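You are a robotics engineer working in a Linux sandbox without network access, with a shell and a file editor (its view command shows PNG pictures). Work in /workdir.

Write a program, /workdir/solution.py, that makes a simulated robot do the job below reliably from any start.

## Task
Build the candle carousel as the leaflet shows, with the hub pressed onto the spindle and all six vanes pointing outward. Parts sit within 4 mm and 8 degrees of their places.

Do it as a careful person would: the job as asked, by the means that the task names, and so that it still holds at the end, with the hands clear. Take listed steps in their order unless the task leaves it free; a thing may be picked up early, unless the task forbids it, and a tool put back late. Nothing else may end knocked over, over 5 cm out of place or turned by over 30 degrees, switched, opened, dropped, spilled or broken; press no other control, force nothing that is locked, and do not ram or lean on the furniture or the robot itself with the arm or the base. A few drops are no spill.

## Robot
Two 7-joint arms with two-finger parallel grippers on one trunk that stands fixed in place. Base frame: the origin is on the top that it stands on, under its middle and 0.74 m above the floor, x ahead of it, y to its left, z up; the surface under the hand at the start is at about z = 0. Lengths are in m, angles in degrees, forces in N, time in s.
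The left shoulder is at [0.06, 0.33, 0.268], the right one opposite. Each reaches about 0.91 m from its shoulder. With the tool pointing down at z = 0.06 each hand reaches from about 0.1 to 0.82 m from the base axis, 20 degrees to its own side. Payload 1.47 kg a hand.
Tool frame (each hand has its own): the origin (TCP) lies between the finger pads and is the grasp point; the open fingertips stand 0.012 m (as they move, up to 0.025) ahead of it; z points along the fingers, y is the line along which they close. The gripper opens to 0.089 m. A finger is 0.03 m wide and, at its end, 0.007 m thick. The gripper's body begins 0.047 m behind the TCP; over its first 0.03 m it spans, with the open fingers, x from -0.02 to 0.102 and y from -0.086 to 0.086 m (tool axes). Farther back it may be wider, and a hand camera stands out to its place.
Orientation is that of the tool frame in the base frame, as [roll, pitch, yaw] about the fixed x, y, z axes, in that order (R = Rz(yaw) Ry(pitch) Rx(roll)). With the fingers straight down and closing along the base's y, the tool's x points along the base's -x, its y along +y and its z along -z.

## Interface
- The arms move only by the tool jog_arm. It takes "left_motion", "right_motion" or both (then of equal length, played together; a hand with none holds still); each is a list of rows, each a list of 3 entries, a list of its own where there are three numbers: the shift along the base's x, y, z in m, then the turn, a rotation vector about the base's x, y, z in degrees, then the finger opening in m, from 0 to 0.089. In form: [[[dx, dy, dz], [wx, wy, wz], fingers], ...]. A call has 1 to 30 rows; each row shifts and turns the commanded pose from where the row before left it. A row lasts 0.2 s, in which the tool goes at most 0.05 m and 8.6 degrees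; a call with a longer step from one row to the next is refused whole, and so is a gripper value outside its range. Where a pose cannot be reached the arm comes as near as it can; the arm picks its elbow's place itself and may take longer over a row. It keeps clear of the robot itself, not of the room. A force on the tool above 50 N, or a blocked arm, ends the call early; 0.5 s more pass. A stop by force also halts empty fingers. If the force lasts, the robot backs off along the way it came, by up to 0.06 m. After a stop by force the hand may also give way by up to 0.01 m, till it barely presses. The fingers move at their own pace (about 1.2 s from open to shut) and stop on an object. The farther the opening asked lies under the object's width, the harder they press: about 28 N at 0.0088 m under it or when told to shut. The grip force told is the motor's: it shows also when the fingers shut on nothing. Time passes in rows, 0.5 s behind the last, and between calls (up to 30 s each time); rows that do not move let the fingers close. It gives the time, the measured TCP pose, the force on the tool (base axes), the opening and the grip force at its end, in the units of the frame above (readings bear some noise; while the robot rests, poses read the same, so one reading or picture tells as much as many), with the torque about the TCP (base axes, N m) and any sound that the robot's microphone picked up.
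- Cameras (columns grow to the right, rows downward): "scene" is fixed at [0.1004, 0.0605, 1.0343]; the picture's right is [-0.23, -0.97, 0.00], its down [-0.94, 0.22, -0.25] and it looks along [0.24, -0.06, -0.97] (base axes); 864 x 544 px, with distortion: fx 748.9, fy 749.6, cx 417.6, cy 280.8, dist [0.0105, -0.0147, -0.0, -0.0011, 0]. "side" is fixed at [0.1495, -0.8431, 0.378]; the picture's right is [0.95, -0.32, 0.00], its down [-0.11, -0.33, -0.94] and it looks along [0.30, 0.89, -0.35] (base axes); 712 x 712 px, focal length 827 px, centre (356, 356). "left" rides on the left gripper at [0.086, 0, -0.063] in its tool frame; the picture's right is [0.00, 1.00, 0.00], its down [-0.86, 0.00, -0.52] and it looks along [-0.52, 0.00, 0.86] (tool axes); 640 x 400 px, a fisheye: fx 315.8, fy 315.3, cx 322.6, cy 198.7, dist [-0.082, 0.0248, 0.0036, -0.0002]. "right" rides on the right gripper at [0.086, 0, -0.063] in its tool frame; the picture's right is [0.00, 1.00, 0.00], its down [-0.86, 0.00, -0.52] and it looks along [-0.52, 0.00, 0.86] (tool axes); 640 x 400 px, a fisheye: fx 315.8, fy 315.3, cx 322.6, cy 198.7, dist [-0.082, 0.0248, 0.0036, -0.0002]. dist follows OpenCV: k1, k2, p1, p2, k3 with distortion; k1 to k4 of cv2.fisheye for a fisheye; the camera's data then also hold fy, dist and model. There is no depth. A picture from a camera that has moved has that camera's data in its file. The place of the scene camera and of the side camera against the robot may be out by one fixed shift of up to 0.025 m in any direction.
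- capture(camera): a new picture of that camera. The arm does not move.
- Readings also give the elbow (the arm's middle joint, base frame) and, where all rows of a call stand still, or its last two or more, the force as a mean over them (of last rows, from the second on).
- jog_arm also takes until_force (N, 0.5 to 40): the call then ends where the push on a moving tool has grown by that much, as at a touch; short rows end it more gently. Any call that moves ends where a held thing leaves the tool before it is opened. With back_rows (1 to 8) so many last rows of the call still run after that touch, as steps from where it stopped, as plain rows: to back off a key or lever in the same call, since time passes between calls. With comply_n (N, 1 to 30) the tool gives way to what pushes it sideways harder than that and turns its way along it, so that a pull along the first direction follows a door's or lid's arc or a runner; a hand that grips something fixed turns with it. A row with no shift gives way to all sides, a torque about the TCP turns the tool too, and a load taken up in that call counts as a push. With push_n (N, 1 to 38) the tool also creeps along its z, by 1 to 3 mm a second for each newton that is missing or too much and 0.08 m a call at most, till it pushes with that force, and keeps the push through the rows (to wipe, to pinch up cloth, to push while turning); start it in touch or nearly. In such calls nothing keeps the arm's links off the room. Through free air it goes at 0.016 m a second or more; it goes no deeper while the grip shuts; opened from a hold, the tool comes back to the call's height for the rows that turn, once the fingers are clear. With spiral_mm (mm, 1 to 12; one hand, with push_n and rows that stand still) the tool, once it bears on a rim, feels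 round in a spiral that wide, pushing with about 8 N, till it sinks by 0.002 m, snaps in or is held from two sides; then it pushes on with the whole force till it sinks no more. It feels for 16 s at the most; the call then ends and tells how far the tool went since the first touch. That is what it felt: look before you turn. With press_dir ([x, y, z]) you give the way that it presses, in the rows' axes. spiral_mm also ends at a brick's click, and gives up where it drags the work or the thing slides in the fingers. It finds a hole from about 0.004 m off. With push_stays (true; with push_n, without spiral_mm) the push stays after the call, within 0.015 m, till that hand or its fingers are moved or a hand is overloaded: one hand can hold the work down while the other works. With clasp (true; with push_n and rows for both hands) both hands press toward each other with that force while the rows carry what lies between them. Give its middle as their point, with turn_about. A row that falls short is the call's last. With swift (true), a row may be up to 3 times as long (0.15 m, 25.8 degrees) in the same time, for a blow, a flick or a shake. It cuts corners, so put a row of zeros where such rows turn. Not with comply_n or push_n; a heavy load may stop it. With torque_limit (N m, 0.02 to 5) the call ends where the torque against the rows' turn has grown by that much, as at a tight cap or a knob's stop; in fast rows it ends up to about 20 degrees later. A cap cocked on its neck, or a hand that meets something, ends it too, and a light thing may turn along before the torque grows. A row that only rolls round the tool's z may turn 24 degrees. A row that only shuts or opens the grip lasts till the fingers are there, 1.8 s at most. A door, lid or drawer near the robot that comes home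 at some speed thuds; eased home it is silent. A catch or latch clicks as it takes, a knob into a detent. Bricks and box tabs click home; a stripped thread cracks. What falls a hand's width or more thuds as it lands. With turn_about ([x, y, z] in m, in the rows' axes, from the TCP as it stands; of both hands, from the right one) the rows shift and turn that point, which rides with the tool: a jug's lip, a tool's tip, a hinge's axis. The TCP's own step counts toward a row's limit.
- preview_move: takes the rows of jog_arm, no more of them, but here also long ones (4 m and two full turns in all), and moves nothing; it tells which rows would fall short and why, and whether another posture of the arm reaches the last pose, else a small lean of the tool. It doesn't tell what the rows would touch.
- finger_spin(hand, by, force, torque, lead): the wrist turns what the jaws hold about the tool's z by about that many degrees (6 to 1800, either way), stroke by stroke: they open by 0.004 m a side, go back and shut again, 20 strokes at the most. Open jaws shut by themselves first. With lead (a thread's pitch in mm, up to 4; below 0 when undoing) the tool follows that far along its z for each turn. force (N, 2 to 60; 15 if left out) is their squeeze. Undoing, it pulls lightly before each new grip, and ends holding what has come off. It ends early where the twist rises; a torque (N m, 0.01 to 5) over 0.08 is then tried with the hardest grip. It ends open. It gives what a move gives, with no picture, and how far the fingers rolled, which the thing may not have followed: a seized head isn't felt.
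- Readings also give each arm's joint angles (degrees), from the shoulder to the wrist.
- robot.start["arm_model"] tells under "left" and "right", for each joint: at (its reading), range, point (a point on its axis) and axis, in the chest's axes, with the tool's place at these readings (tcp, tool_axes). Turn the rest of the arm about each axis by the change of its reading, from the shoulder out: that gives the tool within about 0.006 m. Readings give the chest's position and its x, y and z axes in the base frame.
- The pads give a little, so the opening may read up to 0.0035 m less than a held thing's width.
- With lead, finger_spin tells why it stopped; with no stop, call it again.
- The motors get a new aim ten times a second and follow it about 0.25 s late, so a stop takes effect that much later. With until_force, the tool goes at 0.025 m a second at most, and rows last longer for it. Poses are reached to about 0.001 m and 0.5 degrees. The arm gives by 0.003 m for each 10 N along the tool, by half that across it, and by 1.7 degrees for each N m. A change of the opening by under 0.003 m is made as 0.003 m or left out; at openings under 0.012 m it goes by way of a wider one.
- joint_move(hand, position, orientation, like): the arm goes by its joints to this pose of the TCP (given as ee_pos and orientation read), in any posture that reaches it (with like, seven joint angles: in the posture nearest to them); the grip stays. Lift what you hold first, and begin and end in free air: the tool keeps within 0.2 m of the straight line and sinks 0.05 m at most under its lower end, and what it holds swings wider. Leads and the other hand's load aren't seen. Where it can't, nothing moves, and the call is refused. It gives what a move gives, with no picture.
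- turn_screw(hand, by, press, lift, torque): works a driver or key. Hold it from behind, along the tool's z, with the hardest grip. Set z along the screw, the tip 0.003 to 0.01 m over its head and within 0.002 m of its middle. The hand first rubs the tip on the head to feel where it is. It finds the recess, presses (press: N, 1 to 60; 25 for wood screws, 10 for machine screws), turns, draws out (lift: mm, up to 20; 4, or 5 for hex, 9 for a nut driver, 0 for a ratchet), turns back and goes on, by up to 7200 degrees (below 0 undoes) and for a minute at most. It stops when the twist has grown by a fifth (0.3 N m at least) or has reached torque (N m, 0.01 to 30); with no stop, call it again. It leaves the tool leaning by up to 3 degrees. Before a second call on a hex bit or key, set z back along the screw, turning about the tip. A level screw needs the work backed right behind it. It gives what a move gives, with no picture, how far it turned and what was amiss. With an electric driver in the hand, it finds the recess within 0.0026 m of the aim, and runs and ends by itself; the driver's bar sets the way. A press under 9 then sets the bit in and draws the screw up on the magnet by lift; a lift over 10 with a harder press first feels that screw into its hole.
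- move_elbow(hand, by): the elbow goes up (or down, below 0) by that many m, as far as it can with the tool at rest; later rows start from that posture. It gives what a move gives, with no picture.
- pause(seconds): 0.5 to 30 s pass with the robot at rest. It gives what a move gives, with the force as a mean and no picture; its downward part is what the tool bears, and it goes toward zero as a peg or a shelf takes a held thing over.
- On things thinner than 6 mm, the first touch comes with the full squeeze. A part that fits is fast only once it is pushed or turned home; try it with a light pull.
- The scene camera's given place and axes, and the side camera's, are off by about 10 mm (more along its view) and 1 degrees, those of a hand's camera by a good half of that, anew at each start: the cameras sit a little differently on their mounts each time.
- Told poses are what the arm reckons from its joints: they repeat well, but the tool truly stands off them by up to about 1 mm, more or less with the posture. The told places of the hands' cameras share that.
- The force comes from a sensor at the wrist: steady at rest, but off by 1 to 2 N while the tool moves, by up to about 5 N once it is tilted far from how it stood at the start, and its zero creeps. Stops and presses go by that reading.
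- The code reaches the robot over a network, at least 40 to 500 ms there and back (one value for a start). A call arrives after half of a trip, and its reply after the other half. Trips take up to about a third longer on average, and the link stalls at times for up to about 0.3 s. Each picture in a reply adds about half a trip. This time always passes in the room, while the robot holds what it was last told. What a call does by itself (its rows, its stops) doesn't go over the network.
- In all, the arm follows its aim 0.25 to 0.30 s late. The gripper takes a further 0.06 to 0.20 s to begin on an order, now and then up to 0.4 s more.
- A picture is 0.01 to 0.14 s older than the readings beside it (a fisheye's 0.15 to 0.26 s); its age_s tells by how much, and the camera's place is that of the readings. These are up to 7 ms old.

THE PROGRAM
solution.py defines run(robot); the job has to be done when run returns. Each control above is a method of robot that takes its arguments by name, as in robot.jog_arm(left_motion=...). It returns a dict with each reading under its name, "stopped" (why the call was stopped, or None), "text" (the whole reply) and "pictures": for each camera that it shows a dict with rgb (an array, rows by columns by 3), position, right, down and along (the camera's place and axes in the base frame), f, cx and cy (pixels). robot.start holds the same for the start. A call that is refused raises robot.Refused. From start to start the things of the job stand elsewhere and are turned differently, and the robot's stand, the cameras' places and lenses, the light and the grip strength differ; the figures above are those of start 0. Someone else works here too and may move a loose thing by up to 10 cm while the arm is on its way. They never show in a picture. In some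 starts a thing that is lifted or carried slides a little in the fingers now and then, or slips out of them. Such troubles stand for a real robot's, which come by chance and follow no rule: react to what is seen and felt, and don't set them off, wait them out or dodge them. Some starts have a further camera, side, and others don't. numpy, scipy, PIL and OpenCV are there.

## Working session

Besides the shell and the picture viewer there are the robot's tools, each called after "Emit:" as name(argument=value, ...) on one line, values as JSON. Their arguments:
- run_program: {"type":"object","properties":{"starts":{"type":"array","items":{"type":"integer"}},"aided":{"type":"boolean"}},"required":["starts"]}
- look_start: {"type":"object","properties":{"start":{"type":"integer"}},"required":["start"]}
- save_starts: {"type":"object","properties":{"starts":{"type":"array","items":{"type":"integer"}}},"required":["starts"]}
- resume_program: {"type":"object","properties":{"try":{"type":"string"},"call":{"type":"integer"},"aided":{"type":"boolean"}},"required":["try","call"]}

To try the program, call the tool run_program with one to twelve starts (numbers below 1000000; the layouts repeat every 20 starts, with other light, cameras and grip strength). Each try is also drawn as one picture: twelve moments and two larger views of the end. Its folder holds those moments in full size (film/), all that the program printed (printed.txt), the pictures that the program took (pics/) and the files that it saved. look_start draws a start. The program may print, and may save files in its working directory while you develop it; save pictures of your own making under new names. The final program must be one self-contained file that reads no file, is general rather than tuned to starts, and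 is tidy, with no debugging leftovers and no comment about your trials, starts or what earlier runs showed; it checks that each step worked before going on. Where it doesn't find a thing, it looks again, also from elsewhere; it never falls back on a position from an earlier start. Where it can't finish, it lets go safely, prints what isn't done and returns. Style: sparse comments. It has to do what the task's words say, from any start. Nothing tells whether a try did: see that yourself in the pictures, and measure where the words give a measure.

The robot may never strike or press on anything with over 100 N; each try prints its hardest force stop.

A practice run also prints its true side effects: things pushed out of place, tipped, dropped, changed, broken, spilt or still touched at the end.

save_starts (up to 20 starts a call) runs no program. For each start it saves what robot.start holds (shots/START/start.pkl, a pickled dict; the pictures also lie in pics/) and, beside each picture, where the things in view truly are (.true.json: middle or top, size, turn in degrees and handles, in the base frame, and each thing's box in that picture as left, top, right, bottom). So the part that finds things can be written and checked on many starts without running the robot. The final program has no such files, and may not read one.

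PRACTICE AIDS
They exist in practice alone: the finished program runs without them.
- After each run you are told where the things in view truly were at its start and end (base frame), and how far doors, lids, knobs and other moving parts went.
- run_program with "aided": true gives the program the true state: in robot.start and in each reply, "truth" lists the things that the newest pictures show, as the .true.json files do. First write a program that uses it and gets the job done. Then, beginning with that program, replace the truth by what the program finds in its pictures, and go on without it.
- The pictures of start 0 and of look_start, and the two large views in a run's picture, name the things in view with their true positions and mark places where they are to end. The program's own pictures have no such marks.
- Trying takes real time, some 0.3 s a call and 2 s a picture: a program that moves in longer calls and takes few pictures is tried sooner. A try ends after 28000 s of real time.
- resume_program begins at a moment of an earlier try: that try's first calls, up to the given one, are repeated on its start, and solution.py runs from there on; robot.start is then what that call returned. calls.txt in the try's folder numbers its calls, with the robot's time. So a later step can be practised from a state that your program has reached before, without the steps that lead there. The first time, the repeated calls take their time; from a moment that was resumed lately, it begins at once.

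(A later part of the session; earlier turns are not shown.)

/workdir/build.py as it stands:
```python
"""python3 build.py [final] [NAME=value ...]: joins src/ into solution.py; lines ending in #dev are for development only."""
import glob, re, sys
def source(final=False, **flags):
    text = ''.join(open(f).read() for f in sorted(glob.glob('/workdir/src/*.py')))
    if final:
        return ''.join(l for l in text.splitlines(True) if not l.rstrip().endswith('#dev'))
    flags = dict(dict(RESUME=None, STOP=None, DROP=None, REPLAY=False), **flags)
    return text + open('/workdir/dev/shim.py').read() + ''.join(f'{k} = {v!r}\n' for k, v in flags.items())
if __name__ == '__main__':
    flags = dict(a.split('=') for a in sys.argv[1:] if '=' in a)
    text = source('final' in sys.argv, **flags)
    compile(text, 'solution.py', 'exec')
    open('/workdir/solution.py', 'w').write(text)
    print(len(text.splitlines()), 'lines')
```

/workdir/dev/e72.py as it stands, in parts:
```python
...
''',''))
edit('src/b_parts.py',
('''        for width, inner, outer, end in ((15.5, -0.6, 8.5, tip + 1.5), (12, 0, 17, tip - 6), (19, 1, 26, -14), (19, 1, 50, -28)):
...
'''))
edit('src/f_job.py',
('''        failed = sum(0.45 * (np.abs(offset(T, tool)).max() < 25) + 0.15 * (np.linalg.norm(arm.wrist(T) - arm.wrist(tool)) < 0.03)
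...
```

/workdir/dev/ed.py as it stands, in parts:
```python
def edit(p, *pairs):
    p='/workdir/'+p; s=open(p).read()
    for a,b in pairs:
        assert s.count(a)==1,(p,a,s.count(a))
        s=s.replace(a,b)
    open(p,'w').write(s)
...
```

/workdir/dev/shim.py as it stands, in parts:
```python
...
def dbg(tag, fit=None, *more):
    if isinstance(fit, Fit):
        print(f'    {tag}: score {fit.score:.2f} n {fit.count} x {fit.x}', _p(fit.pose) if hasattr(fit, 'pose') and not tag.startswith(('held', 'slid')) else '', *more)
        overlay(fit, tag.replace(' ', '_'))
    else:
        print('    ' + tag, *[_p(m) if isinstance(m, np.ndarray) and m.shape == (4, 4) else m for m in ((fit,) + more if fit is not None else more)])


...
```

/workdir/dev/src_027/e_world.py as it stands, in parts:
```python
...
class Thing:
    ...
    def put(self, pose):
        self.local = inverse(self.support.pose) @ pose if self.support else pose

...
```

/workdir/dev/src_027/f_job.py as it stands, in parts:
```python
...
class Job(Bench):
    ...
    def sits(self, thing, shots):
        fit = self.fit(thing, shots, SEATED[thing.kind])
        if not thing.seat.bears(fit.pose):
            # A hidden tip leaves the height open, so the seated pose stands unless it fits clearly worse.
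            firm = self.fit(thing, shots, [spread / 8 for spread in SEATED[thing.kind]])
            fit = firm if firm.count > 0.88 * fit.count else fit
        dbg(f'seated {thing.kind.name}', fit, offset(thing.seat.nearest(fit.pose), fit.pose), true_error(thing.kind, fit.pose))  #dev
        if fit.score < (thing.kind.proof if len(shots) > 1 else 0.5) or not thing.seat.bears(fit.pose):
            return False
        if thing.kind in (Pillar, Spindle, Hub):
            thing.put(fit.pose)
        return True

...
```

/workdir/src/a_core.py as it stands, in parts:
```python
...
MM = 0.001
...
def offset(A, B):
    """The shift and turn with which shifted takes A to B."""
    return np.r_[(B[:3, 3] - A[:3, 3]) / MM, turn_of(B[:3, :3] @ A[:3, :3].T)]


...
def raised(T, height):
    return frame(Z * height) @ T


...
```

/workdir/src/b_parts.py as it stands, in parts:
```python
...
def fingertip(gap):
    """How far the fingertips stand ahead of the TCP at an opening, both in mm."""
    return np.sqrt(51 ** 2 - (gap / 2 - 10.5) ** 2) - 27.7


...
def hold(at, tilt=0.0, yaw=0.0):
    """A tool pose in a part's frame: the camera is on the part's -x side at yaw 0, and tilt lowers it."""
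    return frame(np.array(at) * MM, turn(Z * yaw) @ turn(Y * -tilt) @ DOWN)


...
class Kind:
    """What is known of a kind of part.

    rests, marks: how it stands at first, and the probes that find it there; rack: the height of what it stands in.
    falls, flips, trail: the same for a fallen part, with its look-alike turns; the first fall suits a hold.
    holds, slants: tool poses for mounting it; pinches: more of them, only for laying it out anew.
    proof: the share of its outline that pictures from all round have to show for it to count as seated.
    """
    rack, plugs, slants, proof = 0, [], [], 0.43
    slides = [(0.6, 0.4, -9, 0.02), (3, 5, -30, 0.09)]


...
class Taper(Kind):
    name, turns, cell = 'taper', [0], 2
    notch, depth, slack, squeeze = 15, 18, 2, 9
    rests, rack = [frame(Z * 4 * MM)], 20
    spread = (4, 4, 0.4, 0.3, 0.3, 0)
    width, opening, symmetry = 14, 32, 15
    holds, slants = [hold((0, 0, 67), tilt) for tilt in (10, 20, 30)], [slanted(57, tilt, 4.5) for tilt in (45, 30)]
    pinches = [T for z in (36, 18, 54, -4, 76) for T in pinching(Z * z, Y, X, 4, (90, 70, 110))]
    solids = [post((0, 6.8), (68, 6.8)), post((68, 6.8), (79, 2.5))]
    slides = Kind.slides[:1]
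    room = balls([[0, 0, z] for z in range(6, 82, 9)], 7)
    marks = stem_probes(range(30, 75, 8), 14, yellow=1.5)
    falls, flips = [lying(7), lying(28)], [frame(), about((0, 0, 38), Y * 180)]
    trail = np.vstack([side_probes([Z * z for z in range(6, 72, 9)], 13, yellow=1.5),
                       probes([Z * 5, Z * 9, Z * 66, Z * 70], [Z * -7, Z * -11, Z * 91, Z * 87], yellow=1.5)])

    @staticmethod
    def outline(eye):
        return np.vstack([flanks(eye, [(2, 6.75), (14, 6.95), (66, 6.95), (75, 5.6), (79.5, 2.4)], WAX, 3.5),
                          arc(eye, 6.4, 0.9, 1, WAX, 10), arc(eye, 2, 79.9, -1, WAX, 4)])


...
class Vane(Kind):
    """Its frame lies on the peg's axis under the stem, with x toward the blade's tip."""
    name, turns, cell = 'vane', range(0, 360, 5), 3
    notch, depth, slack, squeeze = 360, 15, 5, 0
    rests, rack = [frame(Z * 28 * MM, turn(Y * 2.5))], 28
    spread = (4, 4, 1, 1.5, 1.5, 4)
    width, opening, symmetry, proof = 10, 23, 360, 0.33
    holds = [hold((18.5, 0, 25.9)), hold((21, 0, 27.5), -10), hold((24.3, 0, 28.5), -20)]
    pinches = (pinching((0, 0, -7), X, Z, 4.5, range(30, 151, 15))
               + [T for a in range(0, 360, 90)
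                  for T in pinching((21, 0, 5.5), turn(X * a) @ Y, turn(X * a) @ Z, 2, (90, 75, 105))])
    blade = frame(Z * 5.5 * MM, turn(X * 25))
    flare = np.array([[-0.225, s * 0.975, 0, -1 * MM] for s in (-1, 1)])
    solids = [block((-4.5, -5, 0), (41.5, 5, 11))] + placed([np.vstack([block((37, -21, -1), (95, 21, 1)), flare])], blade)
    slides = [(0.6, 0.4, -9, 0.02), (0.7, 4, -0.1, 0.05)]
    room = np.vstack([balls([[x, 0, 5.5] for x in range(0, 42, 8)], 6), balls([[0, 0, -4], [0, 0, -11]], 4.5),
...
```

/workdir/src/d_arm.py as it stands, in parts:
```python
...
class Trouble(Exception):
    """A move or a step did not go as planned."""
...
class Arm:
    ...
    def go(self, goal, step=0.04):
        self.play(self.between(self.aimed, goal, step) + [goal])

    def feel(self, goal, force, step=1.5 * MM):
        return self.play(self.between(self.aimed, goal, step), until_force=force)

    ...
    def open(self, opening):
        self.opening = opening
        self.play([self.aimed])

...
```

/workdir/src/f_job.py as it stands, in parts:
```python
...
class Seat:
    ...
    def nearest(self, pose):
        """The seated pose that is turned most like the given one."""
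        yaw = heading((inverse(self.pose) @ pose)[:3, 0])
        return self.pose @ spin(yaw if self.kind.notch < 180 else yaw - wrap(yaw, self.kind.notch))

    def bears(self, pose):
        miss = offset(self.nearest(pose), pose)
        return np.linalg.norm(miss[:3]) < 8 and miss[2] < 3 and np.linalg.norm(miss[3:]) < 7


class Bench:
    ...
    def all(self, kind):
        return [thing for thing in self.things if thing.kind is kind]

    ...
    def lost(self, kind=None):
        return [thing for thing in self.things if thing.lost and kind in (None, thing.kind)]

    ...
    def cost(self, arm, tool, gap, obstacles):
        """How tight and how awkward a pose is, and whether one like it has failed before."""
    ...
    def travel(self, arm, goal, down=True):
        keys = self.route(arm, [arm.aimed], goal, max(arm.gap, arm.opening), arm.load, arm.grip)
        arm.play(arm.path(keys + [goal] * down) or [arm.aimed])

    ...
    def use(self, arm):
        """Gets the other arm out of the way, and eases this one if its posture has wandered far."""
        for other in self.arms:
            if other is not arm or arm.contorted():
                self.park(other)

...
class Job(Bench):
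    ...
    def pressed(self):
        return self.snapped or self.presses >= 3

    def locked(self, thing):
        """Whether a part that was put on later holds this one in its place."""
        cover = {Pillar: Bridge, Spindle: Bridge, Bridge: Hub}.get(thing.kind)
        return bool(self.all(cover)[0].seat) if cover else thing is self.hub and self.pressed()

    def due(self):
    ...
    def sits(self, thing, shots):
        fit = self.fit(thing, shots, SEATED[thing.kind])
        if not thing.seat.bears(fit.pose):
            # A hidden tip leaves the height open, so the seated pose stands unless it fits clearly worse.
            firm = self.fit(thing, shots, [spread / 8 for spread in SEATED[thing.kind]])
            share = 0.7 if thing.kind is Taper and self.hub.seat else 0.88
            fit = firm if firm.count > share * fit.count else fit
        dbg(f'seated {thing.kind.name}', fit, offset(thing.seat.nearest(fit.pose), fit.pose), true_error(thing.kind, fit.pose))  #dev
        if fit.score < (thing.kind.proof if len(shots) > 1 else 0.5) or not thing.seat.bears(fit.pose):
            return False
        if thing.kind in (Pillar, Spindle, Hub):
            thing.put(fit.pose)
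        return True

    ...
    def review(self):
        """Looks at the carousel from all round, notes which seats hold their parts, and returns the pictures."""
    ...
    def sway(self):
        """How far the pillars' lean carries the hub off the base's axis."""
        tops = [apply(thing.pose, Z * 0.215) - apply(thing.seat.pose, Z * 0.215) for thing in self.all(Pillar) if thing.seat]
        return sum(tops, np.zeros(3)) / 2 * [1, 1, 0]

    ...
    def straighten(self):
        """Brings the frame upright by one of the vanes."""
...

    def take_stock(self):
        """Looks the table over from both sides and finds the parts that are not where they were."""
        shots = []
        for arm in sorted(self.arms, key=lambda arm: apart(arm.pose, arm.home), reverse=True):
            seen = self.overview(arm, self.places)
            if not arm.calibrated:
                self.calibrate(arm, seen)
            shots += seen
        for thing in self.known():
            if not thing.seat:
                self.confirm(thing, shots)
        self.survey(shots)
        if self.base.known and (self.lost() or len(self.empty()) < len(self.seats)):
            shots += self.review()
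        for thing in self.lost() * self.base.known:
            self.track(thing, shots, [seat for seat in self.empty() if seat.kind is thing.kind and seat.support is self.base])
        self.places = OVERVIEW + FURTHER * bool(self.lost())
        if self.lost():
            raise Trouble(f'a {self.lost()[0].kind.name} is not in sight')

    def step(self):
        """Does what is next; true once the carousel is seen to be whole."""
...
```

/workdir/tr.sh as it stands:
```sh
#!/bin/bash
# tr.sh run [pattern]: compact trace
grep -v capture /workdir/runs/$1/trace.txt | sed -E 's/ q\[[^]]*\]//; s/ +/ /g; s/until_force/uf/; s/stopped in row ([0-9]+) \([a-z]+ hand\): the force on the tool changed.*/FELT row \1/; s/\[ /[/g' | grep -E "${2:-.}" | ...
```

```bash
cd /workdir/dev; cat > e73.py <<'EOF'
from ed import *
edit('src/b_parts.py',
('''    proof: the share of its outline that pictures from all round have to show for it to count as seated.
    """
    rack, plugs, slants, proof = 0, [], [], 0.43
''','''    proof: the share of its outline that pictures from all round have to show for it to count as seated;
    play: how many mm higher and degrees more turned than its seat it may then be seen.
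    """
    rack, plugs, slants, proof, play = 0, [], [], 0.43, (3, 7)
'''),
('''    width, opening, symmetry = 14, 32, 15
''','''    width, opening, symmetry, play = 14, 32, 15, (6, 7)
'''),
('''    width, opening, symmetry, proof = 10, 23, 360, 0.33
''','''    width, opening, symmetry, proof, play = 10, 23, 360, 0.33, (9, 10)
'''))
edit('src/f_job.py',
('''        miss = offset(self.nearest(pose), pose)
        return np.linalg.norm(miss[:3]) < 8 and miss[2] < 3 and np.linalg.norm(miss[3:]) < 7
''','''        miss, (height, angle) = offset(self.nearest(pose), pose), self.kind.play
        return np.linalg.norm(miss[:2]) < 7 and -7 < miss[2] < height and np.linalg.norm(miss[3:]) < angle
'''),
('''            share = 0.7 if thing.kind is Taper and self.hub.seat else 0.88
            fit = firm if firm.count > share * fit.count else fit''','''            fit = firm if firm.count > 0.88 * fit.count else fit'''),
('''        if thing.kind in (Pillar, Spindle, Hub):
            thing.put(fit.pose)
''','''        if thing.kind in (Pillar, Spindle, Hub) or thing.kind is Vane and len(shots) > 1:
            thing.put(fit.pose)
'''),
('''        cover = {Pillar: Bridge, Spindle: Bridge, Bridge: Hub}.get(thing.kind)
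        return bool(self.all(cover)[0].seat) if cover else thing is self.hub and self.pressed()
''','''        if self.pressed():
            return thing.kind not in (Taper, Vane)
        cover = {Pillar: Bridge, Spindle: Bridge, Bridge: Hub}.get(thing.kind)
        return any(other.seat for other in self.all(cover))
'''),
('''    def take_stock(self):''','''    def tamp(self, vane):
        """Pushes a vane that has stuck in its socket home with the fingertips, right over its peg."""
        obstacles = self.obstacles(self.hub, *self.all(Vane))
        tools = [vane.seat.pose @ hold((1, 0, 11 + fingertip(0)), yaw=yaw) for yaw in (-90, 90)]
        arm, tool = min(((arm, tool) for arm in self.arms for tool in tools), key=lambda way: self.cost(*way, 0, obstacles))
        self.failures.append((arm, tool))
        self.use(arm)
        arm.open(0)
        self.travel(arm, raised(tool, 0.02))
        arm.feel(raised(tool, -3 * MM), 10)
        dbg('tamped', offset(tool, arm.pose), arm.force)  #dev
        arm.go(raised(arm.aimed, 0.06), 0.015)

    def finish(self):
        """Checks the whole carousel, and mends what is a little off so that it can be checked again."""
        self.review()
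        if self.lost():
            raise Trouble(f'a {self.lost()[0].kind.name} is not on its seat')
        for vane in self.all(Vane):
            if offset(vane.seat.pose, vane.pose)[2] > 2:
                self.tamp(vane)
                raise Trouble('a vane had stuck in its socket')
        if np.linalg.norm(self.sway()) > 2.8 * MM:
            self.straighten()
            raise Trouble('the frame was leaning')

    def take_stock(self):'''),
('''            self.review()
            if self.lost():
                raise Trouble(f'a {self.lost()[0].kind.name} is not on its seat')
            if np.linalg.norm(self.sway()) > 2.8 * MM:
                self.straighten()
                raise Trouble('the frame was leaning')
            return True
''','''            self.finish()
            return True
'''))
EOF
PYTHONPATH=. python3 e73.py; cd ..; grep -n "play" src/f_job.py | head; ls runs/030_start178/state_4*; ls runs/028_start166/state_*; grep -n "CHECKPOINT" runs/028_start166/trace.txt | tail -8; sed -n '418,424p' runs/030_start178/calls.txt | cut -c1-150
```

```text
26:        miss, (height, angle) = offset(self.nearest(pose), pose), self.kind.play
100:        arm.play(arm.path(keys + [goal] * down) or [arm.aimed])
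395:        play = ((kind.opening - kind.width) / 2 - 2) * MM
396:        pinches = [(abs(side), pinch @ frame(Y * side * play)) for pinch in kind.pinches for side in (0, -1, 1)
494:            arm.play(arm.between(arm.aimed, over) + [over] + arm.between(over, raised(goal(), hover), 0.02))
613:            arm.play([frame((axis - arm.pose[:3, 3]) * [1, 1, 0] - Z * 2 * MM) @ arm.aimed])
runs/030_start178/state_422.pkl
runs/030_start178/state_47.pkl
runs/030_start178/state_487.pkl
runs/028_start166/state_416.pkl
runs/028_start166/state_438.pkl
runs/028_start166/state_478.pkl
runs/028_start166/state_498.pkl
runs/028_start166/state_520.pkl
runs/028_start166/state_544.pkl
runs/028_start166/state_570.pkl
runs/028_start166/state_590.pkl
runs/028_start166/state_610.pkl
runs/028_start166/state_631.pkl
runs/028_start166/state_696.pkl
runs/028_start166/state_716.pkl
200:CHECKPOINT 520
226:CHECKPOINT 544
254:CHECKPOINT 570
277:CHECKPOINT 590
300:CHECKPOINT 610
324:CHECKPOINT 631
405:CHECKPOINT 696
428:CHECKPOINT 716
418 692.1 s jog_arm
419 693.8 s jog_arm
420 695.6 s jog_arm
421 695.8 s capture
422 697.1 s pause
423 697.4 s preview_move
424 700.3 s jog_arm
```

```bash
cd /workdir/dev; cat > e74.py <<'EOF'
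from ed import *
edit('src/b_parts.py',('    play: how many','    latitude: how many'),('slants, proof, play =','slants, proof, latitude ='),('symmetry, play =','symmetry, latitude ='),('symmetry, proof, play =','symmetry, proof, latitude ='))
edit('src/f_job.py',('self.kind.play','self.kind.latitude'))
EOF
PYTHONPATH=. python3 e74.py; cd ..; python3 build.py RESUME=/workdir/runs/030_start178/state_422.pkl STOP=4
```

```text
2013 lines
```

Emit:
resume_program(try="030_start178", call=422, aided=true)

```text
start 178: the program ran to its end; ended at 828 s after 79 calls; force stops 0; side effects: none; picture: runs/031_start178/film.png
truly, at the start (base frame, m): carousel base middle [0.314, -0.018, 0.02], turned -78.0 degrees; pillar middle [0.44, 0.385, 0.094], turned -90.0 degrees; pillar middle [0.44, 0.335, 0.094], turned -90.0 degrees; beeswax taper middle [0.44, 0.28, 0.044], turned -90.0 degrees; beeswax taper middle [0.44, 0.238, 0.044], turned -90.0 degrees; beeswax taper middle [0.44, 0.196, 0.044], turned -90.0 degrees; beeswax taper middle [0.44, 0.154, 0.044], turned -90.0 degrees; tree spindle middle [0.295, 0.35, 0.114], turned -90.0 degrees; top bridge middle [0.247, 0.245, 0.006], turned 6.0 degrees; vane middle [0.273, -0.206, 0.026], turned -90.0 degrees; vane middle [0.335, -0.206, 0.026], turned -90.0 degrees; vane middle [0.397, -0.206, 0.026], turned -90.0 degrees; vane middle [0.273, -0.348, 0.026], turned -90.0 degrees; vane middle [0.335, -0.348, 0.026], turned -90.0 degrees; vane middle [0.397, -0.348, 0.026], turned -90.0 degrees; vane hub middle [0.252, 0.154, 0.021], turned -91.0 degrees
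truly, at the end (base frame, m): carousel base middle [0.314, -0.018, 0.02], turned -78.0 degrees; pillar middle [0.327, -0.079, 0.096], turned -152.0 degrees; pillar middle [0.301, 0.043, 0.096], turned -138.0 degrees; beeswax taper middle [0.383, -0.062, 0.062], turned -162.0 degrees; beeswax taper middle [0.245, 0.027, 0.062], turned 162.0 degrees; beeswax taper middle [0.269, -0.087, 0.062], turned 163.0 degrees; beeswax taper middle [0.358, 0.051, 0.062], turned -17.0 degrees; tree spindle middle [0.314, -0.018, 0.116], turned -153.0 degrees; top bridge middle [0.314, -0.018, 0.172], turned -78.0 degrees; vane middle [0.325, 0.047, 0.224], turned 81.0 degrees; vane middle [0.254, -0.04, 0.225], turned -159.0 degrees; vane middle [0.365, -0.058, 0.224], turned -39.0 degrees; vane middle [0.375, 0.006, 0.224], turned 21.0 degrees; vane middle [0.305, -0.081, 0.225], turned -99.0 degrees; vane middle [0.264, 0.023, 0.225], turned 141.0 degrees; vane hub middle [0.315, -0.017, 0.223], turned -99.0 degrees
Setback: a vane had stuck in its socket
The carousel is built.
calls 501 pics 20 wall 90 cpu 6
```

```bash
cd /workdir; W=200 ./tr.sh 031_start178 | grep -B5 -A2 "tamped" | cut -c1-200;  W=200 ./tr.sh 031_start178 "seated vane" | sed -E 's/ x \[[^]]*\]//' | awk 'NR==1||NR==7||NR==13'
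```

```text
 seated vane: score 0.89 n 252 x [0.16 -0.56 -0.27 2.4 1.21 -2.23] [312.5 -36.65 226.47] yaw -99.0 lean [2.44 1.17] [0.16 -0.56 -0.27 2.4 1.21 -2.23] TRUE[0.3 -1.1 0.1] yaw -99.0 tilt 3
 seated vane: score 0.77 n 214 x [1.63 -1.47 -0.18 -0.47 3.77 -1.75] [331.43 -30.05 226.56] yaw -38.5 lean [-0.39 3.78] [1.63 -1.47 -0.18 -0.47 3.77 -1.75] TRUE[1.4 -0.7 0.8] yaw -39.0 tilt 3
 #437 t725 jog l 1r p[379. 47.4 315.8] o[179.9 19.9 45. ] F[-0.4 -0.2 -0.4] gap 0.0/21 e0.56 
 #439 t729 jog l 16r p[333.6 -10.2 279.9] o[-180. -0.1 -66.9] F[0.1 -0.5 -0.4] gap 0.0/21 e0.56 
 #440 t733 jog l 16r {'uf': 10} p[334.5 -9.7 261.2] o[-179.8 -0.4 -66.7] F[0.5 -0.4 7. ] gap 0.0/21 e0.56 
 tamped [1.32 -0.45 0.92 -0.27 -0.26 -0.07] [0.5 -0.4 7. ]
 #441 t735 jog l 5r p[334. -9.3 317.8] o[180. -0.2 -66.7] F[-0.2 -0.3 -0.4] gap 0.0/22 e0.56 
Setback: a vane had stuck in its socket
 seated vane: score 0.81 n 237 [334.42 -10.47 229.91] yaw 21.3 lean [-2.47 3.38] [2.4 -0.76 3.16 -2.55 3.33 -1.96] TRUE[1.2 0.2 0.1] yaw 21.0 tilt 5
 seated vane: score 0.74 n 217 [333.74 -10.09 226.5 ] yaw 21.2 lean [-2.26 2.15] [1.91 -0.56 -0.56 -2.31 2.07 -2.06] TRUE[1.6 0.5 0.6] yaw 21.0 tilt 3
 seated vane: score 0.77 n 225 [333.95 -10.25 226.36] yaw 21.3 lean [-2.21 2.19] [1.07 -0.53 0.29 -2.25 2.19 -1.93] TRUE[1.8 0.5 0.5] yaw 21.0 tilt 3
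```

```bash
cd /workdir; python3 build.py DROP=bh STOP=12
```

```text
2013 lines
```

Emit:
run_program(starts=[168,171,166,169], aided=true)

```text
start 168: the program ran to its end; ended at 1354 s after 735 calls; force stops 0; side effects: none; picture: runs/032_start168/film.png
truly, at the start (base frame, m): carousel base middle [0.351, -0.008, 0.02], turned -82.0 degrees; pillar middle [0.44, 0.385, 0.094], turned -90.0 degrees; pillar middle [0.44, 0.335, 0.094], turned -90.0 degrees; beeswax taper middle [0.44, 0.28, 0.044], turned -90.0 degrees; beeswax taper middle [0.44, 0.238, 0.044], turned -90.0 degrees; beeswax taper middle [0.44, 0.196, 0.044], turned -90.0 degrees; beeswax taper middle [0.44, 0.154, 0.044], turned -90.0 degrees; tree spindle middle [0.295, 0.35, 0.114], turned -90.0 degrees; top bridge middle [0.324, 0.256, 0.006], turned 17.0 degrees; vane middle [0.273, -0.206, 0.026], turned -90.0 degrees; vane middle [0.335, -0.206, 0.026], turned -90.0 degrees; vane middle [0.397, -0.206, 0.026], turned -90.0 degrees; vane middle [0.273, -0.348, 0.026], turned -90.0 degrees; vane middle [0.335, -0.348, 0.026], turned -90.0 degrees; vane middle [0.397, -0.348, 0.026], turned -90.0 degrees; vane hub middle [0.258, 0.153, 0.021], turned -86.0 degrees
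truly, at the end (base frame, m): carousel base middle [0.351, -0.008, 0.02], turned -82.0 degrees; pillar middle [0.342, 0.053, 0.096], turned -141.0 degrees; pillar middle [0.36, -0.069, 0.096], turned -142.0 degrees; beeswax taper middle [0.44, 0.28, 0.044], turned -90.0 degrees; beeswax taper middle [0.44, 0.238, 0.044], turned -90.0 degrees; beeswax taper middle [0.44, 0.196, 0.044], turned -90.0 degrees; beeswax taper middle [0.44, 0.154, 0.044], turned -90.0 degrees; tree spindle middle [0.351, -0.008, 0.116], turned -142.0 degrees; top bridge middle [0.407, 0.105, 0.006], turned -15.0 degrees; vane middle [0.273, -0.206, 0.026], turned -90.0 degrees; vane middle [0.335, -0.206, 0.026], turned -90.0 degrees; vane middle [0.397, -0.206, 0.026], turned -90.0 degrees; vane middle [0.273, -0.348, 0.026], turned -90.0 degrees; vane middle [0.335, -0.348, 0.026], turned -90.0 degrees; vane middle [0.397, -0.348, 0.026], turned -90.0 degrees; vane hub middle [0.258, 0.153, 0.021], turned -86.0 degrees
Setback: DEV DROP bridge
Setback: the fingers met something on their way to the bridge
Setback: the fingers met something on their way to the bridge
Setback: the fingers met something on their way to the bridge
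Setback: the fingers met something on their way to the bridge
Setback: the fingers met something on their way to the bridge
Setback: the fingers met something on their way to the bridge
Setback: the fingers met something on their way to the bridge
Setback: the fingers met something on their way to the bridge
Setback: the fingers met something on their way to the bridge
Setback: the fingers met something on their way to the bridge
Setback: the fingers met something on their way to the bridge
RuntimeError: dev stop
calls 735 pics 179 wall 1097 cpu 206

start 171: the program ran to its end; ended at 1760 s after 1024 calls; force stops 0; side effects: none; picture: runs/032_start171/film.png
truly, at the start (base frame, m): carousel base middle [0.298, -0.017, 0.02], turned -89.0 degrees; pillar middle [0.44, 0.385, 0.094], turned -90.0 degrees; pillar middle [0.44, 0.335, 0.094], turned -90.0 degrees; beeswax taper middle [0.44, 0.28, 0.044], turned -90.0 degrees; beeswax taper middle [0.44, 0.238, 0.044], turned -90.0 degrees; beeswax taper middle [0.44, 0.196, 0.044], turned -90.0 degrees; beeswax taper middle [0.44, 0.154, 0.044], turned -90.0 degrees; tree spindle middle [0.295, 0.35, 0.114], turned -90.0 degrees; top bridge middle [0.282, 0.245, 0.006], turned 2.0 degrees; vane middle [0.273, -0.206, 0.026], turned -90.0 degrees; vane middle [0.335, -0.206, 0.026], turned -90.0 degrees; vane middle [0.397, -0.206, 0.026], turned -90.0 degrees; vane middle [0.273, -0.348, 0.026], turned -90.0 degrees; vane middle [0.335, -0.348, 0.026], turned -90.0 degrees; vane middle [0.397, -0.348, 0.026], turned -90.0 degrees; vane hub middle [0.14, 0.038, 0.021], turned -95.0 degrees
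truly, at the end (base frame, m): carousel base middle [0.298, -0.017, 0.02], turned -89.0 degrees; pillar middle [0.297, 0.045, 0.096], turned -149.0 degrees; pillar middle [0.299, -0.079, 0.096], turned -148.0 degrees; beeswax taper middle [0.241, -0.077, 0.062], turned 167.0 degrees; beeswax taper middle [0.239, 0.04, 0.062], turned -165.0 degrees; beeswax taper middle [0.355, 0.042, 0.062], turned -103.0 degrees; beeswax taper middle [0.358, -0.074, 0.062], turned -164.0 degrees; tree spindle middle [0.299, -0.017, 0.116], turned -149.0 degrees; top bridge middle [0.298, -0.017, 0.172], turned -89.0 degrees; vane middle [0.273, -0.206, 0.026], turned -90.0 degrees; vane middle [0.335, -0.206, 0.026], turned -90.0 degrees; vane middle [0.397, -0.206, 0.026], turned -90.0 degrees; vane middle [0.273, -0.348, 0.026], turned -90.0 degrees; vane middle [0.335, -0.348, 0.026], turned -90.0 degrees; vane middle [0.397, -0.348, 0.026], turned -90.0 degrees; vane hub middle [0.245, 0.208, 0.021], turned 169.0 degrees
Setback: DEV DROP bridge
Setback: the hub is not where it was
Setback: DEV DROP hub
Setback: no hand could bring the hub to its place as it lay
Setback: a hub is not in sight
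Setback: a hub is not in sight
Setback: a hub is not in sight
Setback: a hub is not in sight
Setback: a hub is not in sight
Setback: a hub is not in sight
Setback: no hand could bring the hub to its place as it lay
Setback: no hand could bring the hub to its place as it lay
RuntimeError: dev stop
calls 1024 pics 278 wall 1661 cpu 456

start 166: the program ran to its end; ended at 1553 s after 761 calls; force stops 0; side effects: none; picture: runs/032_start166/film.png
truly, at the start (base frame, m): carousel base middle [0.317, -0.017, 0.02], turned -99.0 degrees; pillar middle [0.44, 0.385, 0.094], turned -90.0 degrees; pillar middle [0.44, 0.335, 0.094], turned -90.0 degrees; beeswax taper middle [0.44, 0.28, 0.044], turned -90.0 degrees; beeswax taper middle [0.44, 0.238, 0.044], turned -90.0 degrees; beeswax taper middle [0.44, 0.196, 0.044], turned -90.0 degrees; beeswax taper middle [0.44, 0.154, 0.044], turned -90.0 degrees; tree spindle middle [0.295, 0.35, 0.114], turned -90.0 degrees; top bridge middle [0.235, 0.201, 0.006], turned -31.0 degrees; vane middle [0.273, -0.206, 0.026], turned -90.0 degrees; vane middle [0.335, -0.206, 0.026], turned -90.0 degrees; vane middle [0.397, -0.206, 0.026], turned -90.0 degrees; vane middle [0.273, -0.348, 0.026], turned -90.0 degrees; vane middle [0.335, -0.348, 0.026], turned -90.0 degrees; vane middle [0.397, -0.348, 0.026], turned -90.0 degrees; vane hub middle [0.131, 0.059, 0.021], turned -91.0 degrees
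truly, at the end (base frame, m): carousel base middle [0.317, -0.017, 0.02], turned -99.0 degrees; pillar middle [0.327, 0.045, 0.096], turned -144.0 degrees; pillar middle [0.307, -0.078, 0.096], turned -144.0 degrees; beeswax taper middle [0.44, 0.28, 0.044], turned -90.0 degrees; beeswax taper middle [0.44, 0.238, 0.044], turned -90.0 degrees; beeswax taper middle [0.44, 0.196, 0.044], turned -90.0 degrees; beeswax taper middle [0.44, 0.154, 0.044], turned -90.0 degrees; tree spindle middle [0.317, -0.017, 0.116], turned -141.0 degrees; top bridge middle [0.315, 0.155, 0.011], turned -36.0 degrees; vane middle [0.273, -0.206, 0.026], turned -90.0 degrees; vane middle [0.335, -0.206, 0.026], turned -90.0 degrees; vane middle [0.397, -0.206, 0.026], turned -90.0 degrees; vane middle [0.273, -0.348, 0.026], turned -90.0 degrees; vane middle [0.335, -0.348, 0.026], turned -90.0 degrees; vane middle [0.397, -0.348, 0.026], turned -90.0 degrees; vane hub middle [0.131, 0.059, 0.021], turned -91.0 degrees
Setback: DEV DROP bridge
Setback: a bridge is not in sight
Setback: a bridge is not in sight
Setback: a bridge is not in sight
Setback: a bridge is not in sight
Setback: a bridge is not in sight
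Setback: no hand could bring the bridge to its place as it lay
Setback: no hand could bring the bridge to its place as it lay
Setback: no hand could bring the bridge to its place as it lay
Setback: no hand could bring the bridge to its place as it lay
Setback: no hand could bring the bridge to its place as it lay
Setback: no hand could bring the bridge to its place as it lay
RuntimeError: dev stop
calls 761 pics 214 wall 1260 cpu 287

start 169: the program ran to its end; ended at 1094 s after 666 calls; force stops 0; side effects: none; picture: runs/032_start169/film.png
truly, at the start (base frame, m): carousel base middle [0.308, -0.015, 0.02], turned -95.0 degrees; pillar middle [0.44, 0.385, 0.094], turned -90.0 degrees; pillar middle [0.44, 0.335, 0.094], turned -90.0 degrees; beeswax taper middle [0.44, 0.28, 0.044], turned -90.0 degrees; beeswax taper middle [0.44, 0.238, 0.044], turned -90.0 degrees; beeswax taper middle [0.44, 0.196, 0.044], turned -90.0 degrees; beeswax taper middle [0.44, 0.154, 0.044], turned -90.0 degrees; tree spindle middle [0.295, 0.35, 0.114], turned -90.0 degrees; top bridge middle [0.313, 0.229, 0.006], turned -11.0 degrees; vane middle [0.273, -0.206, 0.026], turned -90.0 degrees; vane middle [0.335, -0.206, 0.026], turned -90.0 degrees; vane middle [0.397, -0.206, 0.026], turned -90.0 degrees; vane middle [0.273, -0.348, 0.026], turned -90.0 degrees; vane middle [0.335, -0.348, 0.026], turned -90.0 degrees; vane middle [0.397, -0.348, 0.026], turned -90.0 degrees; vane hub middle [0.215, 0.143, 0.021], turned -87.0 degrees
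truly, at the end (base frame, m): carousel base middle [0.308, -0.015, 0.02], turned -95.0 degrees; pillar middle [0.303, -0.076, 0.096], turned -155.0 degrees; pillar middle [0.313, 0.047, 0.096], turned -140.0 degrees; beeswax taper middle [0.245, -0.068, 0.062], turned 160.0 degrees; beeswax taper middle [0.255, 0.048, 0.062], turned 175.0 degrees; beeswax taper middle [0.36, -0.078, 0.062], turned -35.0 degrees; beeswax taper middle [0.37, 0.038, 0.062], turned -30.0 degrees; tree spindle middle [0.308, -0.014, 0.116], turned -156.0 degrees; top bridge middle [0.308, -0.014, 0.172], turned 85.0 degrees; vane middle [0.321, 0.05, 0.224], turned 79.0 degrees; vane middle [0.246, -0.034, 0.225], turned -161.0 degrees; vane middle [0.357, -0.056, 0.225], turned -41.0 degrees; vane middle [0.369, 0.008, 0.224], turned 19.0 degrees; vane middle [0.295, -0.077, 0.225], turned -101.0 degrees; vane middle [0.259, 0.03, 0.225], turned 139.0 degrees; vane hub middle [0.308, -0.013, 0.223], turned 79.0 degrees
Setback: DEV DROP bridge
Setback: DEV DROP hub
Setback: no hand could bring the hub to its place as it lay
The carousel is built.
calls 666 pics 152 wall 992 cpu 121
```

```bash
cd /workdir; W=170 ./tr.sh 032_start168 | awk '/DEV DROP/{f=1} f' | grep -E "bridge|FELT|Setback" | sed -E 's/ x \[[^]]*\]//' | head -16 | cut -c1-190; echo ------; W=170 ./tr.sh 032_start166 | awk '/DEV DROP/{f=1} f' | grep -E "bridge|FELT|Setback" | sed -E 's/ x \[[^]]*\]//' | cut -c1-190 | head -44
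```

```text
Setback: DEV DROP bridge
 found bridge 1.68 0.94 [406.97 105.88 -0.37] yaw 165.4 lean [0.02 0.1 ] TRUE[-0. 0.9 -0.4] yaw -15.0 tilt 0
 plan bridge right cost 6.35 [437.99 97.81 25.57] yaw -14.6 lean [0.02 0.1 ] [355.65 -39.31 191.77] yaw -81.7 lean [0.09 0.04]
 plan bridge left cost 6.47 [437.99 97.81 25.57] yaw -14.6 lean [0.02 0.1 ] [355.65 -39.31 191.77] yaw -81.7 lean [0.09 0.04]
 plan bridge left cost 7.23 [437.99 97.81 25.57] yaw -14.6 lean [0.02 0.1 ] [346.39 24.01 191.87] yaw 98.3 lean [0.09 0.04]
 plan bridge right cost 7.37 [437.99 97.81 25.57] yaw -14.6 lean [0.02 0.1 ] [346.39 24.01 191.87] yaw 98.3 lean [0.09 0.04]
 plan bridge right cost 8.15 [437.99 97.81 25.57] yaw -14.6 lean [0.02 0.1 ] [355.65 -39.31 191.77] yaw -81.7 lean [0.09 0.04]
 plan bridge left cost 8.27 [437.99 97.81 25.57] yaw -14.6 lean [0.02 0.1 ] [355.65 -39.31 191.77] yaw -81.7 lean [0.09 0.04]
 lay out bridge right cost 2.28 [444.55 96.11 29.3 ] yaw 165.4 lean [5.06 19.46] [179.39 6.42 32.24] yaw 120.0 lean [17.32 10. ] [160. 40. 2.5] yaw 120.0 lean [0. -0.]
 bridge: score 0.95 n 97 [407.38 105.19 -0.2 ] yaw 165.3 lean [0.03 -0.03] TRUE[0.4 0.2 -0.2] yaw -15.0 tilt 0
 #187 t335 jog r 9r {'uf': 8} p[444.8 94.7 45.5] o[-179.8 -19.8 165. ] F[0.8 -2.5 0.4] gap 44.1/0 e0.45 FELT row 8
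Setback: the fingers met something on their way to the bridge
 bridge: score 0.95 n 335 [406.83 105.92 0.31] yaw 165.3 lean [0.01 0.04] TRUE[-0.2 0.9 0.3] yaw -15.0 tilt 0
 plan bridge left cost 9.04 [437.8 97.78 26.28] yaw -14.7 lean [0.01 0.04] [346.27 23.97 191.74] yaw 98.3 lean [0.07 0.04]
 plan bridge right cost 9.18 [437.8 97.78 26.28] yaw -14.7 lean [0.01 0.04] [346.27 23.97 191.74] yaw 98.3 lean [0.07 0.04]
 plan bridge right cost 9.56 [375.9 114.06 26.33] yaw 165.3 lean [0.01 0.04] [355.49 -39.36 191.65] yaw -81.7 lean [0.07 0.04]
------
Setback: DEV DROP bridge
 seated bridge: score 0.10 n 18 [316.35 -16.32 163.1 ] yaw 79.2 lean [-0.41 -0.03] [0.23 0.56 -3.12 -0.32 -0.12 -1.61] TRUE[1.3 -171
 trace bridge: score 0.50 n 73 [242.95 -237.05 9.82] yaw 79.8 lean [16.12 85.29] TRUE[-66.2 -393.2 -0.8] yaw -36.0 tilt 90
 tracked bridge: score 0.29 n 56 [247.38 -237.11 8.45] yaw 80.0 lean [14.22 68.23] TRUE[-62.1 -393.3 -0.5] yaw -36.0 tilt 90
 trace bridge: score 0.40 n 74 [359.46 592.02 176.99] yaw -85.8 lean [-2.29 44.96] TRUE[48.7 437.2 170.2] yaw -36.0 tilt 90
Setback: a bridge is not in sight
 seated bridge: score 0.11 n 20 [316.46 -16.52 162.42] yaw 78.8 lean [-0.82 0.31] [0.34 0.44 -3.69 -0.72 0.22 -2.05] TRUE[1.5 -171.4 
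 trace bridge: score 0.40 n 125 [340. -178.89 19.7 ] yaw -0.9 lean [17.71 3.4 ] TRUE[25.4 -335.7 14.4] yaw -36.0 tilt 90
Setback: a bridge is not in sight
 seated bridge: score 0.07 n 13 [316.38 -17.34 162.55] yaw 79.4 lean [-1.23 0.53] [0.24 -0.38 -3.51 -1.15 0.46 -1.44] TRUE[1.4 -172.
 trace bridge: score 0.44 n 123 [325.42 -182.48 14.8 ] yaw 0.5 lean [-3.3 -1.83] TRUE[10.2 -337.1 9.8] yaw -36.0 tilt 90
Setback: a bridge is not in sight
 seated bridge: score 0.08 n 16 [315.54 -16.2 163.04] yaw 79.2 lean [-1.38 0.07] [-0.38 0.83 -2.76 -1.28 -0.02 -1.61] TRUE[0.5 -171
 trace bridge: score 0.41 n 120 [324.75 -184.13 13.42] yaw 0.3 lean [-9.39 -0.91] TRUE[9.7 -338.1 8.3] yaw -36.0 tilt 90
Setback: a bridge is not in sight
 seated bridge: score 0.10 n 18 [316.42 -16.5 163.45] yaw 78.9 lean [-0.04 -0.3 ] [0.44 0.39 -2.45 0.04 -0.31 -1.86] TRUE[1.4 -171.5 
 trace bridge: score 0.38 n 103 [325.71 -183.76 13.69] yaw 179.7 lean [-7.33 -0.81] TRUE[10.6 -338. 8.6] yaw -36.0 tilt 90
Setback: a bridge is not in sight
 seated bridge: score 0.10 n 19 [316.07 -17.24 162.65] yaw 79.2 lean [-0.81 -0.09] [-0.05 -0.22 -2.99 -0.72 -0.16 -1.53] TRUE[1.1 
 trace bridge: score 0.62 n 143 [524. -326.21 -9.52] yaw -91.4 lean [1.75 59.03] TRUE[214.1 -481.4 -17.4] yaw -36.0 tilt 90
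 tracked bridge: score 0.59 n 183 [522.16 -324.46 -8.05] yaw -92.5 lean [2.2 71.62] TRUE[212.8 -479.6 -17.2] yaw -36.0 tilt 90
 plan bridge right cost 207.98 [545.45 -357.17 1.3 ] yaw -92.5 lean [2.2 71.62] [311. -48.56 191.69] yaw -99.2 lean [-0.09 0.05]
 lay out bridge right cost 182.62 [542.08 -369.71 10.31] yaw -92.5 lean [2.2 71.62] [285. 191. 28.5] yaw 0.0 lean [0. -0.] [240. 200. 2.5] yaw 0.0 lean [0. -0.]
 lay out bridge right cost 182.77 [542.08 -369.71 10.31] yaw 87.5 lean [2.2 71.62] [156.53 185.29 28.5 ] yaw 30.0 lean [0. -0.] [200. 200. 2.5] yaw -150.0 lean [-0. 0.]
 lay out bridge right cost 183.37 [542.08 -369.71 10.31] yaw -92.5 lean [2.2 71.62] [285. 151. 28.5] yaw 0.0 lean [0. -0.] [240. 160. 2.5] yaw 0.0 lean [0. -0.]
 lay out bridge right cost 183.52 [542.08 -369.71 10.31] yaw 87.5 lean [2.2 71.62] [314.47 169.71 28.5 ] yaw 150.0 lean [0. -0.] [280. 200. 2.5] yaw -30.0 lean [-0. -0.]
Setback: no hand could bring the bridge to its place as it lay
 bridge: score 0.85 n 41 [522.9 -318.75 -10.54] yaw -93.2 lean [2.87 71.88] TRUE[213.6 -474. -19.7] yaw -36.0 tilt 90
 plan bridge right cost 218.90 [545.84 -351.65 -0.98] yaw -93.2 lean [2.87 71.88] [311. -48.57 192.06] yaw -99.2 lean [-0.08 0.07]
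 lay out bridge right cost 190.93 [542.35 -364.06 8.17] yaw 86.8 lean [2.87 71.88] [191. 115. 28.5] yaw 90.0 lean [0. -0.] [200. 160. 2.5] yaw -90.0 lean [-0. 0.]
 lay out bridge right cost 191.14 [542.35 -364.06 8.17] yaw -93.2 lean [2.87 71.88] [245.53 230.29 28.5 ] yaw 150.0 lean [0. -0.] [280. 200. 2.5] yaw 150.0 lean [0. 0.]
 lay out bridge right cost 191.76 [542.35 -364.06 8.17] yaw 86.8 lean [2.87 71.88] [236.53 185.29 28.5 ] yaw 30.0 lean [0. -0.] [280. 200. 2.5] yaw -150.0 lean [-0. 0.]
 lay out bridge right cost 191.94 [542.35 -364.06 8.17] yaw -93.2 lean [2.87 71.88] [205.53 190.29 28.5 ] yaw 150.0 lean [0. -0.] [240. 160. 2.5] yaw 150.0 lean [0. 0.]
Setback: no hand could bring the bridge to its place as it lay
 bridge: score 0.92 n 44 [522.95 -311.6 -10.53] yaw -93.1 lean [2.84 71.94] TRUE[213.7 -466.8 -19.7] yaw -36.0 tilt 90
 plan bridge right cost 222.40 [545.94 -344.5 -1.1 ] yaw -93.1 lean [2.84 71.94] [310.94 -48.57 192.03] yaw -99.2 lean [-0.05 0.08]
 lay out bridge right cost 191.27 [542.49 -356.95 8.02] yaw 86.9 lean [2.84 71.94] [245. 151. 28.5] yaw 180.0 lean [0. -0.] [200. 160. 2.5] yaw 0.0 lean [0. -0.]
 lay out bridge right cost 191.48 [542.49 -356.95 8.02] yaw -93.1 lean [2.84 71.94] [169. -75. 28.5] yaw 90.0 lean [0. -0.] [160. -120. 2.5] yaw 90.0 lean [0. -0.]
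 lay out bridge right cost 192.02 [542.49 -356.95 8.02] yaw 86.9 lean [2.84 71.94] [285. 151. 28.5] yaw 180.0 lean [0. -0.] [240. 160. 2.5] yaw 0.0 lean [0. -0.]
 lay out bridge right cost 192.29 [542.49 -356.95 8.02] yaw -93.1 lean [2.84 71.94] [196.53 145.29 28.5 ] yaw -150.0 lean [0. -0.] [240. 160. 2.5] yaw -150.0 lean [-0. 0.
Setback: no hand could bring the bridge to its place as it lay
 bridge: score 0.92 n 44 [523.17 -306.79 -10.46] yaw -93.1 lean [2.88 71.91] TRUE[213.9 -462. -19.6] yaw -36.0 tilt 90
 plan bridge right cost 224.36 [546.17 -339.71 -1.09] yaw -93.1 lean [2.88 71.91] [310.99 -48.58 191.78] yaw -99.2 lean [-0.1 0.05]
 lay out bridge right cost 194.59 [542.71 -352.17 8. ] yaw 86.9 lean [2.88 71.91] [205.53 230.29 28.5 ] yaw -30.0 lean [0. -0.] [240. 200. 2.5] yaw 150.0 lean [0. 0.]
```

```bash
cd /workdir; W=200 ./tr.sh 032_start171 | awk '/DEV DROP hub/{f=1} f' | grep -E "hub|FELT|Setback" | sed -E 's/ x \[[^]]*\]//' | cut -c1-170 | head -50
```

```text
Setback: DEV DROP hub
 seated hub: score 0.08 n 24 [298.15 -18.14 200.35] yaw -1.5 lean [-0.18 0.76] [0.27 -1.09 -1.85 -0.07 0.76 -0. ] TRUE[125.4 -86.1 192.9] yaw 137.0 tilt 90
 trace hub: score 0.96 n 235 [186.58 82.02 27.63] yaw -43.4 lean [-65.35 61.81] TRUE[-0.5 -0.9 -0.4] yaw 137.0 tilt 90
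 tracked hub: score 0.81 n 156 [185.95 82.49 27.05] yaw -43.5 lean [65.28 -61.93] TRUE[-1.2 -0.4 -0.9] yaw 137.0 tilt 90
 plan hub left cost 28.18 [169.43 65.08 27.06] yaw 43.6 lean [54.59 -51.41] [298.05 -16.95 226.98] yaw 22.7 lean [-5.9 13.86]
 lay out hub left cost 2.51 [168.46 73.59 40.61] yaw 37.6 lean [31.85 -10.51] [250.79 207.46 35.39] yaw -15.0 lean [10.56 39.41] [243.81 198.98 14.22] yaw -119.2 lean [-4
 hub: score 0.91 n 58 [186.62 82.44 27.91] yaw -43.1 lean [65.68 -61.33] TRUE[-0.4 -0.5 -0. ] yaw 137.0 tilt 90
 hub: score 0.88 n 109 [186.8 82.49 27.27] yaw -43.0 lean [-65.72 61.36] TRUE[-0.2 -0.5 -0.8] yaw 137.0 tilt 90
Setback: no hand could bring the hub to its place as it lay
 seated hub: score 0.06 n 18 [296.19 -17.65 202.55] yaw -57.2 lean [-0.46 -0.79] [-1.77 -0.76 0.34 -0.38 -0.82 0. ] TRUE[50.9 -225.5 202. ] yaw 169.0 tilt 0
 trace hub: score 0.42 n 24 [379.45 -369.02 39.31] yaw -10.0 lean [22.77 -1.55] TRUE[135. -569.1 -0.6] yaw 169.0 tilt 0
Setback: a hub is not in sight
 seated hub: score 0.04 n 13 [298.69 -17.09 203.51] yaw -46.4 lean [-0.87 0.06] [0.96 0.22 1.41 -0.82 0.08 -0. ] TRUE[53.7 -224.8 203. ] yaw 169.0 tilt 0
 trace hub: score 0.57 n 31 [295.04 -359.43 36.68] yaw -74.7 lean [-46.76 21.49] TRUE[43.3 -582. 2.9] yaw 169.0 tilt 0
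 tracked hub: score 0.43 n 49 [282.92 -370.22 29.95] yaw -33.8 lean [28.36 -30.07] TRUE[47.8 -568.9 -6.4] yaw 169.0 tilt 0
 trace hub: score 0.42 n 80 [331.1 -20.05 54.02] yaw -96.9 lean [6.64 72.34] TRUE[66.6 -226.3 26.9] yaw 169.0 tilt 0
Setback: a hub is not in sight
 seated hub: score 0.07 n 21 [299.25 -18.7 203.3 ] yaw -59.0 lean [0.41 -0.06] [1.44 -1.76 0.9 0.41 -0.07 -0. ] TRUE[54.2 -226.8 202.8] yaw 169.0 tilt 0
 trace hub: score 0.37 n 74 [313.47 -224.34 44.94] yaw -58.8 lean [11.1 -18.33] TRUE[74.9 -428.5 4.9] yaw 169.0 tilt 0
Setback: a hub is not in sight
 seated hub: score 0.09 n 27 [298.93 -17.69 204.53] yaw -60.3 lean [-0.32 0.2 ] [1.28 -0.83 2.04 -0.21 0.22 -0. ] TRUE[54. -225.6 204. ] yaw 169.0 tilt 0
 trace hub: score 0.40 n 69 [380.42 -358.96 38.88] yaw 50.5 lean [-24.99 -5.22] TRUE[137.2 -575.6 -0.6] yaw 169.0 tilt 0
Setback: a hub is not in sight
 seated hub: score 0.08 n 24 [298.71 -17.5 203.55] yaw -44.7 lean [-0.28 0.11] [0.93 -0.19 1.15 -0.32 0.11 -0. ] TRUE[53.7 -225.4 203. ] yaw 169.0 tilt 0
 trace hub: score 0.36 n 67 [274.8 -218.79 10.43] yaw -75.4 lean [12.46 -65.9 ] TRUE[11.2 -430.3 -2.6] yaw 169.0 tilt 0
Setback: a hub is not in sight
 seated hub: score 0.07 n 21 [297.55 -18.5 202.33] yaw -56.5 lean [-0.45 -0.75] [-0.34 -1.57 -0.11 -0.38 -0.76 0. ] TRUE[52.3 -226.3 201.8] yaw 169.0 tilt 0
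 trace hub: score 0.40 n 74 [413.14 -221.48 40.21] yaw -39.6 lean [-26.99 13.3 ] TRUE[163.6 -438.7 1.5] yaw 169.0 tilt 0
Setback: a hub is not in sight
 seated hub: score 0.06 n 19 [298.53 -18.27 203.4 ] yaw -46.0 lean [-0.59 -0.21] [0.74 -1.12 0.85 -0.6 -0.22 -0. ] TRUE[53.4 -226.1 202.9] yaw 169.0 tilt 0
 trace hub: score 0.54 n 46 [317.83 -17.42 53.78] yaw 161.0 lean [12.44 16.68] TRUE[67. -221.1 13.6] yaw 169.0 tilt 0
 tracked hub: score 0.54 n 29 [312.95 -7.01 47. ] yaw -137.7 lean [-9.43 16.01] TRUE[62.3 -218.3 6.6] yaw 169.0 tilt 0
 plan hub left cost 826.92 [306.36 -10.89 24.25] yaw -136.6 lean [-19.51 27.12] [297.54 -16.88 226.45] yaw 22.8 lean [-5.89 13.85]
 lay out hub left cost 11.24 [300.89 -9.89 45.19] yaw -162.0 lean [4.59 -42.44] [170.96 166.33 32.18] yaw -150.0 lean [-38.4 66.51] [167.11 164.11 20.46] yaw -8.4 lean [2
 lay out hub left cost 12.00 [305.71 -17.04 45.01] yaw -132.0 lean [39.38 -19.21] [172.23 163.28 32.18] yaw -165.0 lean [-19.88 74.18] [167.93 162.13 20.46] yaw 35.2 lean
 lay out hub left cost 12.94 [301.88 -12.65 45.37] yaw -152.0 lean [17.86 -37.43] [172.23 163.28 32.18] yaw -165.0 lean [-19.88 74.18] [167.93 162.13 20.46] yaw -5.2 lean
 lay out hub left cost 13.52 [300.62 -7. 44.77] yaw -172.1 lean [-9.56 -44.3 ] [311.05 231.05 32.18] yaw 45.0 lean [54.31 -54.31] [314.19 234.19 20.46] yaw 171.1 lean [-3
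Setback: no hand could bring the hub to its place as it lay
 hub: score 0.52 n 17 [314.85 -7.74 46.7 ] yaw -137.6 lean [-9.75 16.36] TRUE[64.1 -219.2 6.3] yaw 169.0 tilt 0
 plan hub left cost 824.86 [308.13 -11.75 24.02] yaw -136.4 lean [-19.86 27.46] [297.79 -17.08 226.35] yaw 22.8 lean [-5.86 13.82]
 lay out hub left cost 13.76 [307.62 -17.79 44.81] yaw -132.0 lean [39.1 -18.81] [172.23 163.28 32.18] yaw -165.0 lean [-19.88 74.18] [167.93 162.13 20.46] yaw 35.2 lean 
 lay out hub left cost 11.23 [303.17 -17.55 41.6 ] yaw 34.7 lean [41.93 -44.76] [249.03 200. 41.37] yaw 0.0 lean [0. 44.] [249.95 200. 25.31] yaw 0.0 lean [0. -56.]
 lay out hub right cost 11.27 [301.68 -2.2 39.32] yaw 9.2 lean [-44.06 -57.26] [271.28 197.66 41.37] yaw -165.0 lean [11.39 -42.5 ] [270.39 197.43 25.31] yaw 113.5 lean [
 lay out hub right cost 14.14 [302.79 -10.66 44.98] yaw -161.8 lean [4.41 -42.05] [172.66 160. 32.18] yaw 180.0 lean [0. 76.8] [168.21 160. 20.46] yaw -38.4 lean [-0. -43
Setback: no hand could bring the hub to its place as it lay
<run_path>.Trouble: no hand could bring the hub to its place as it lay
```

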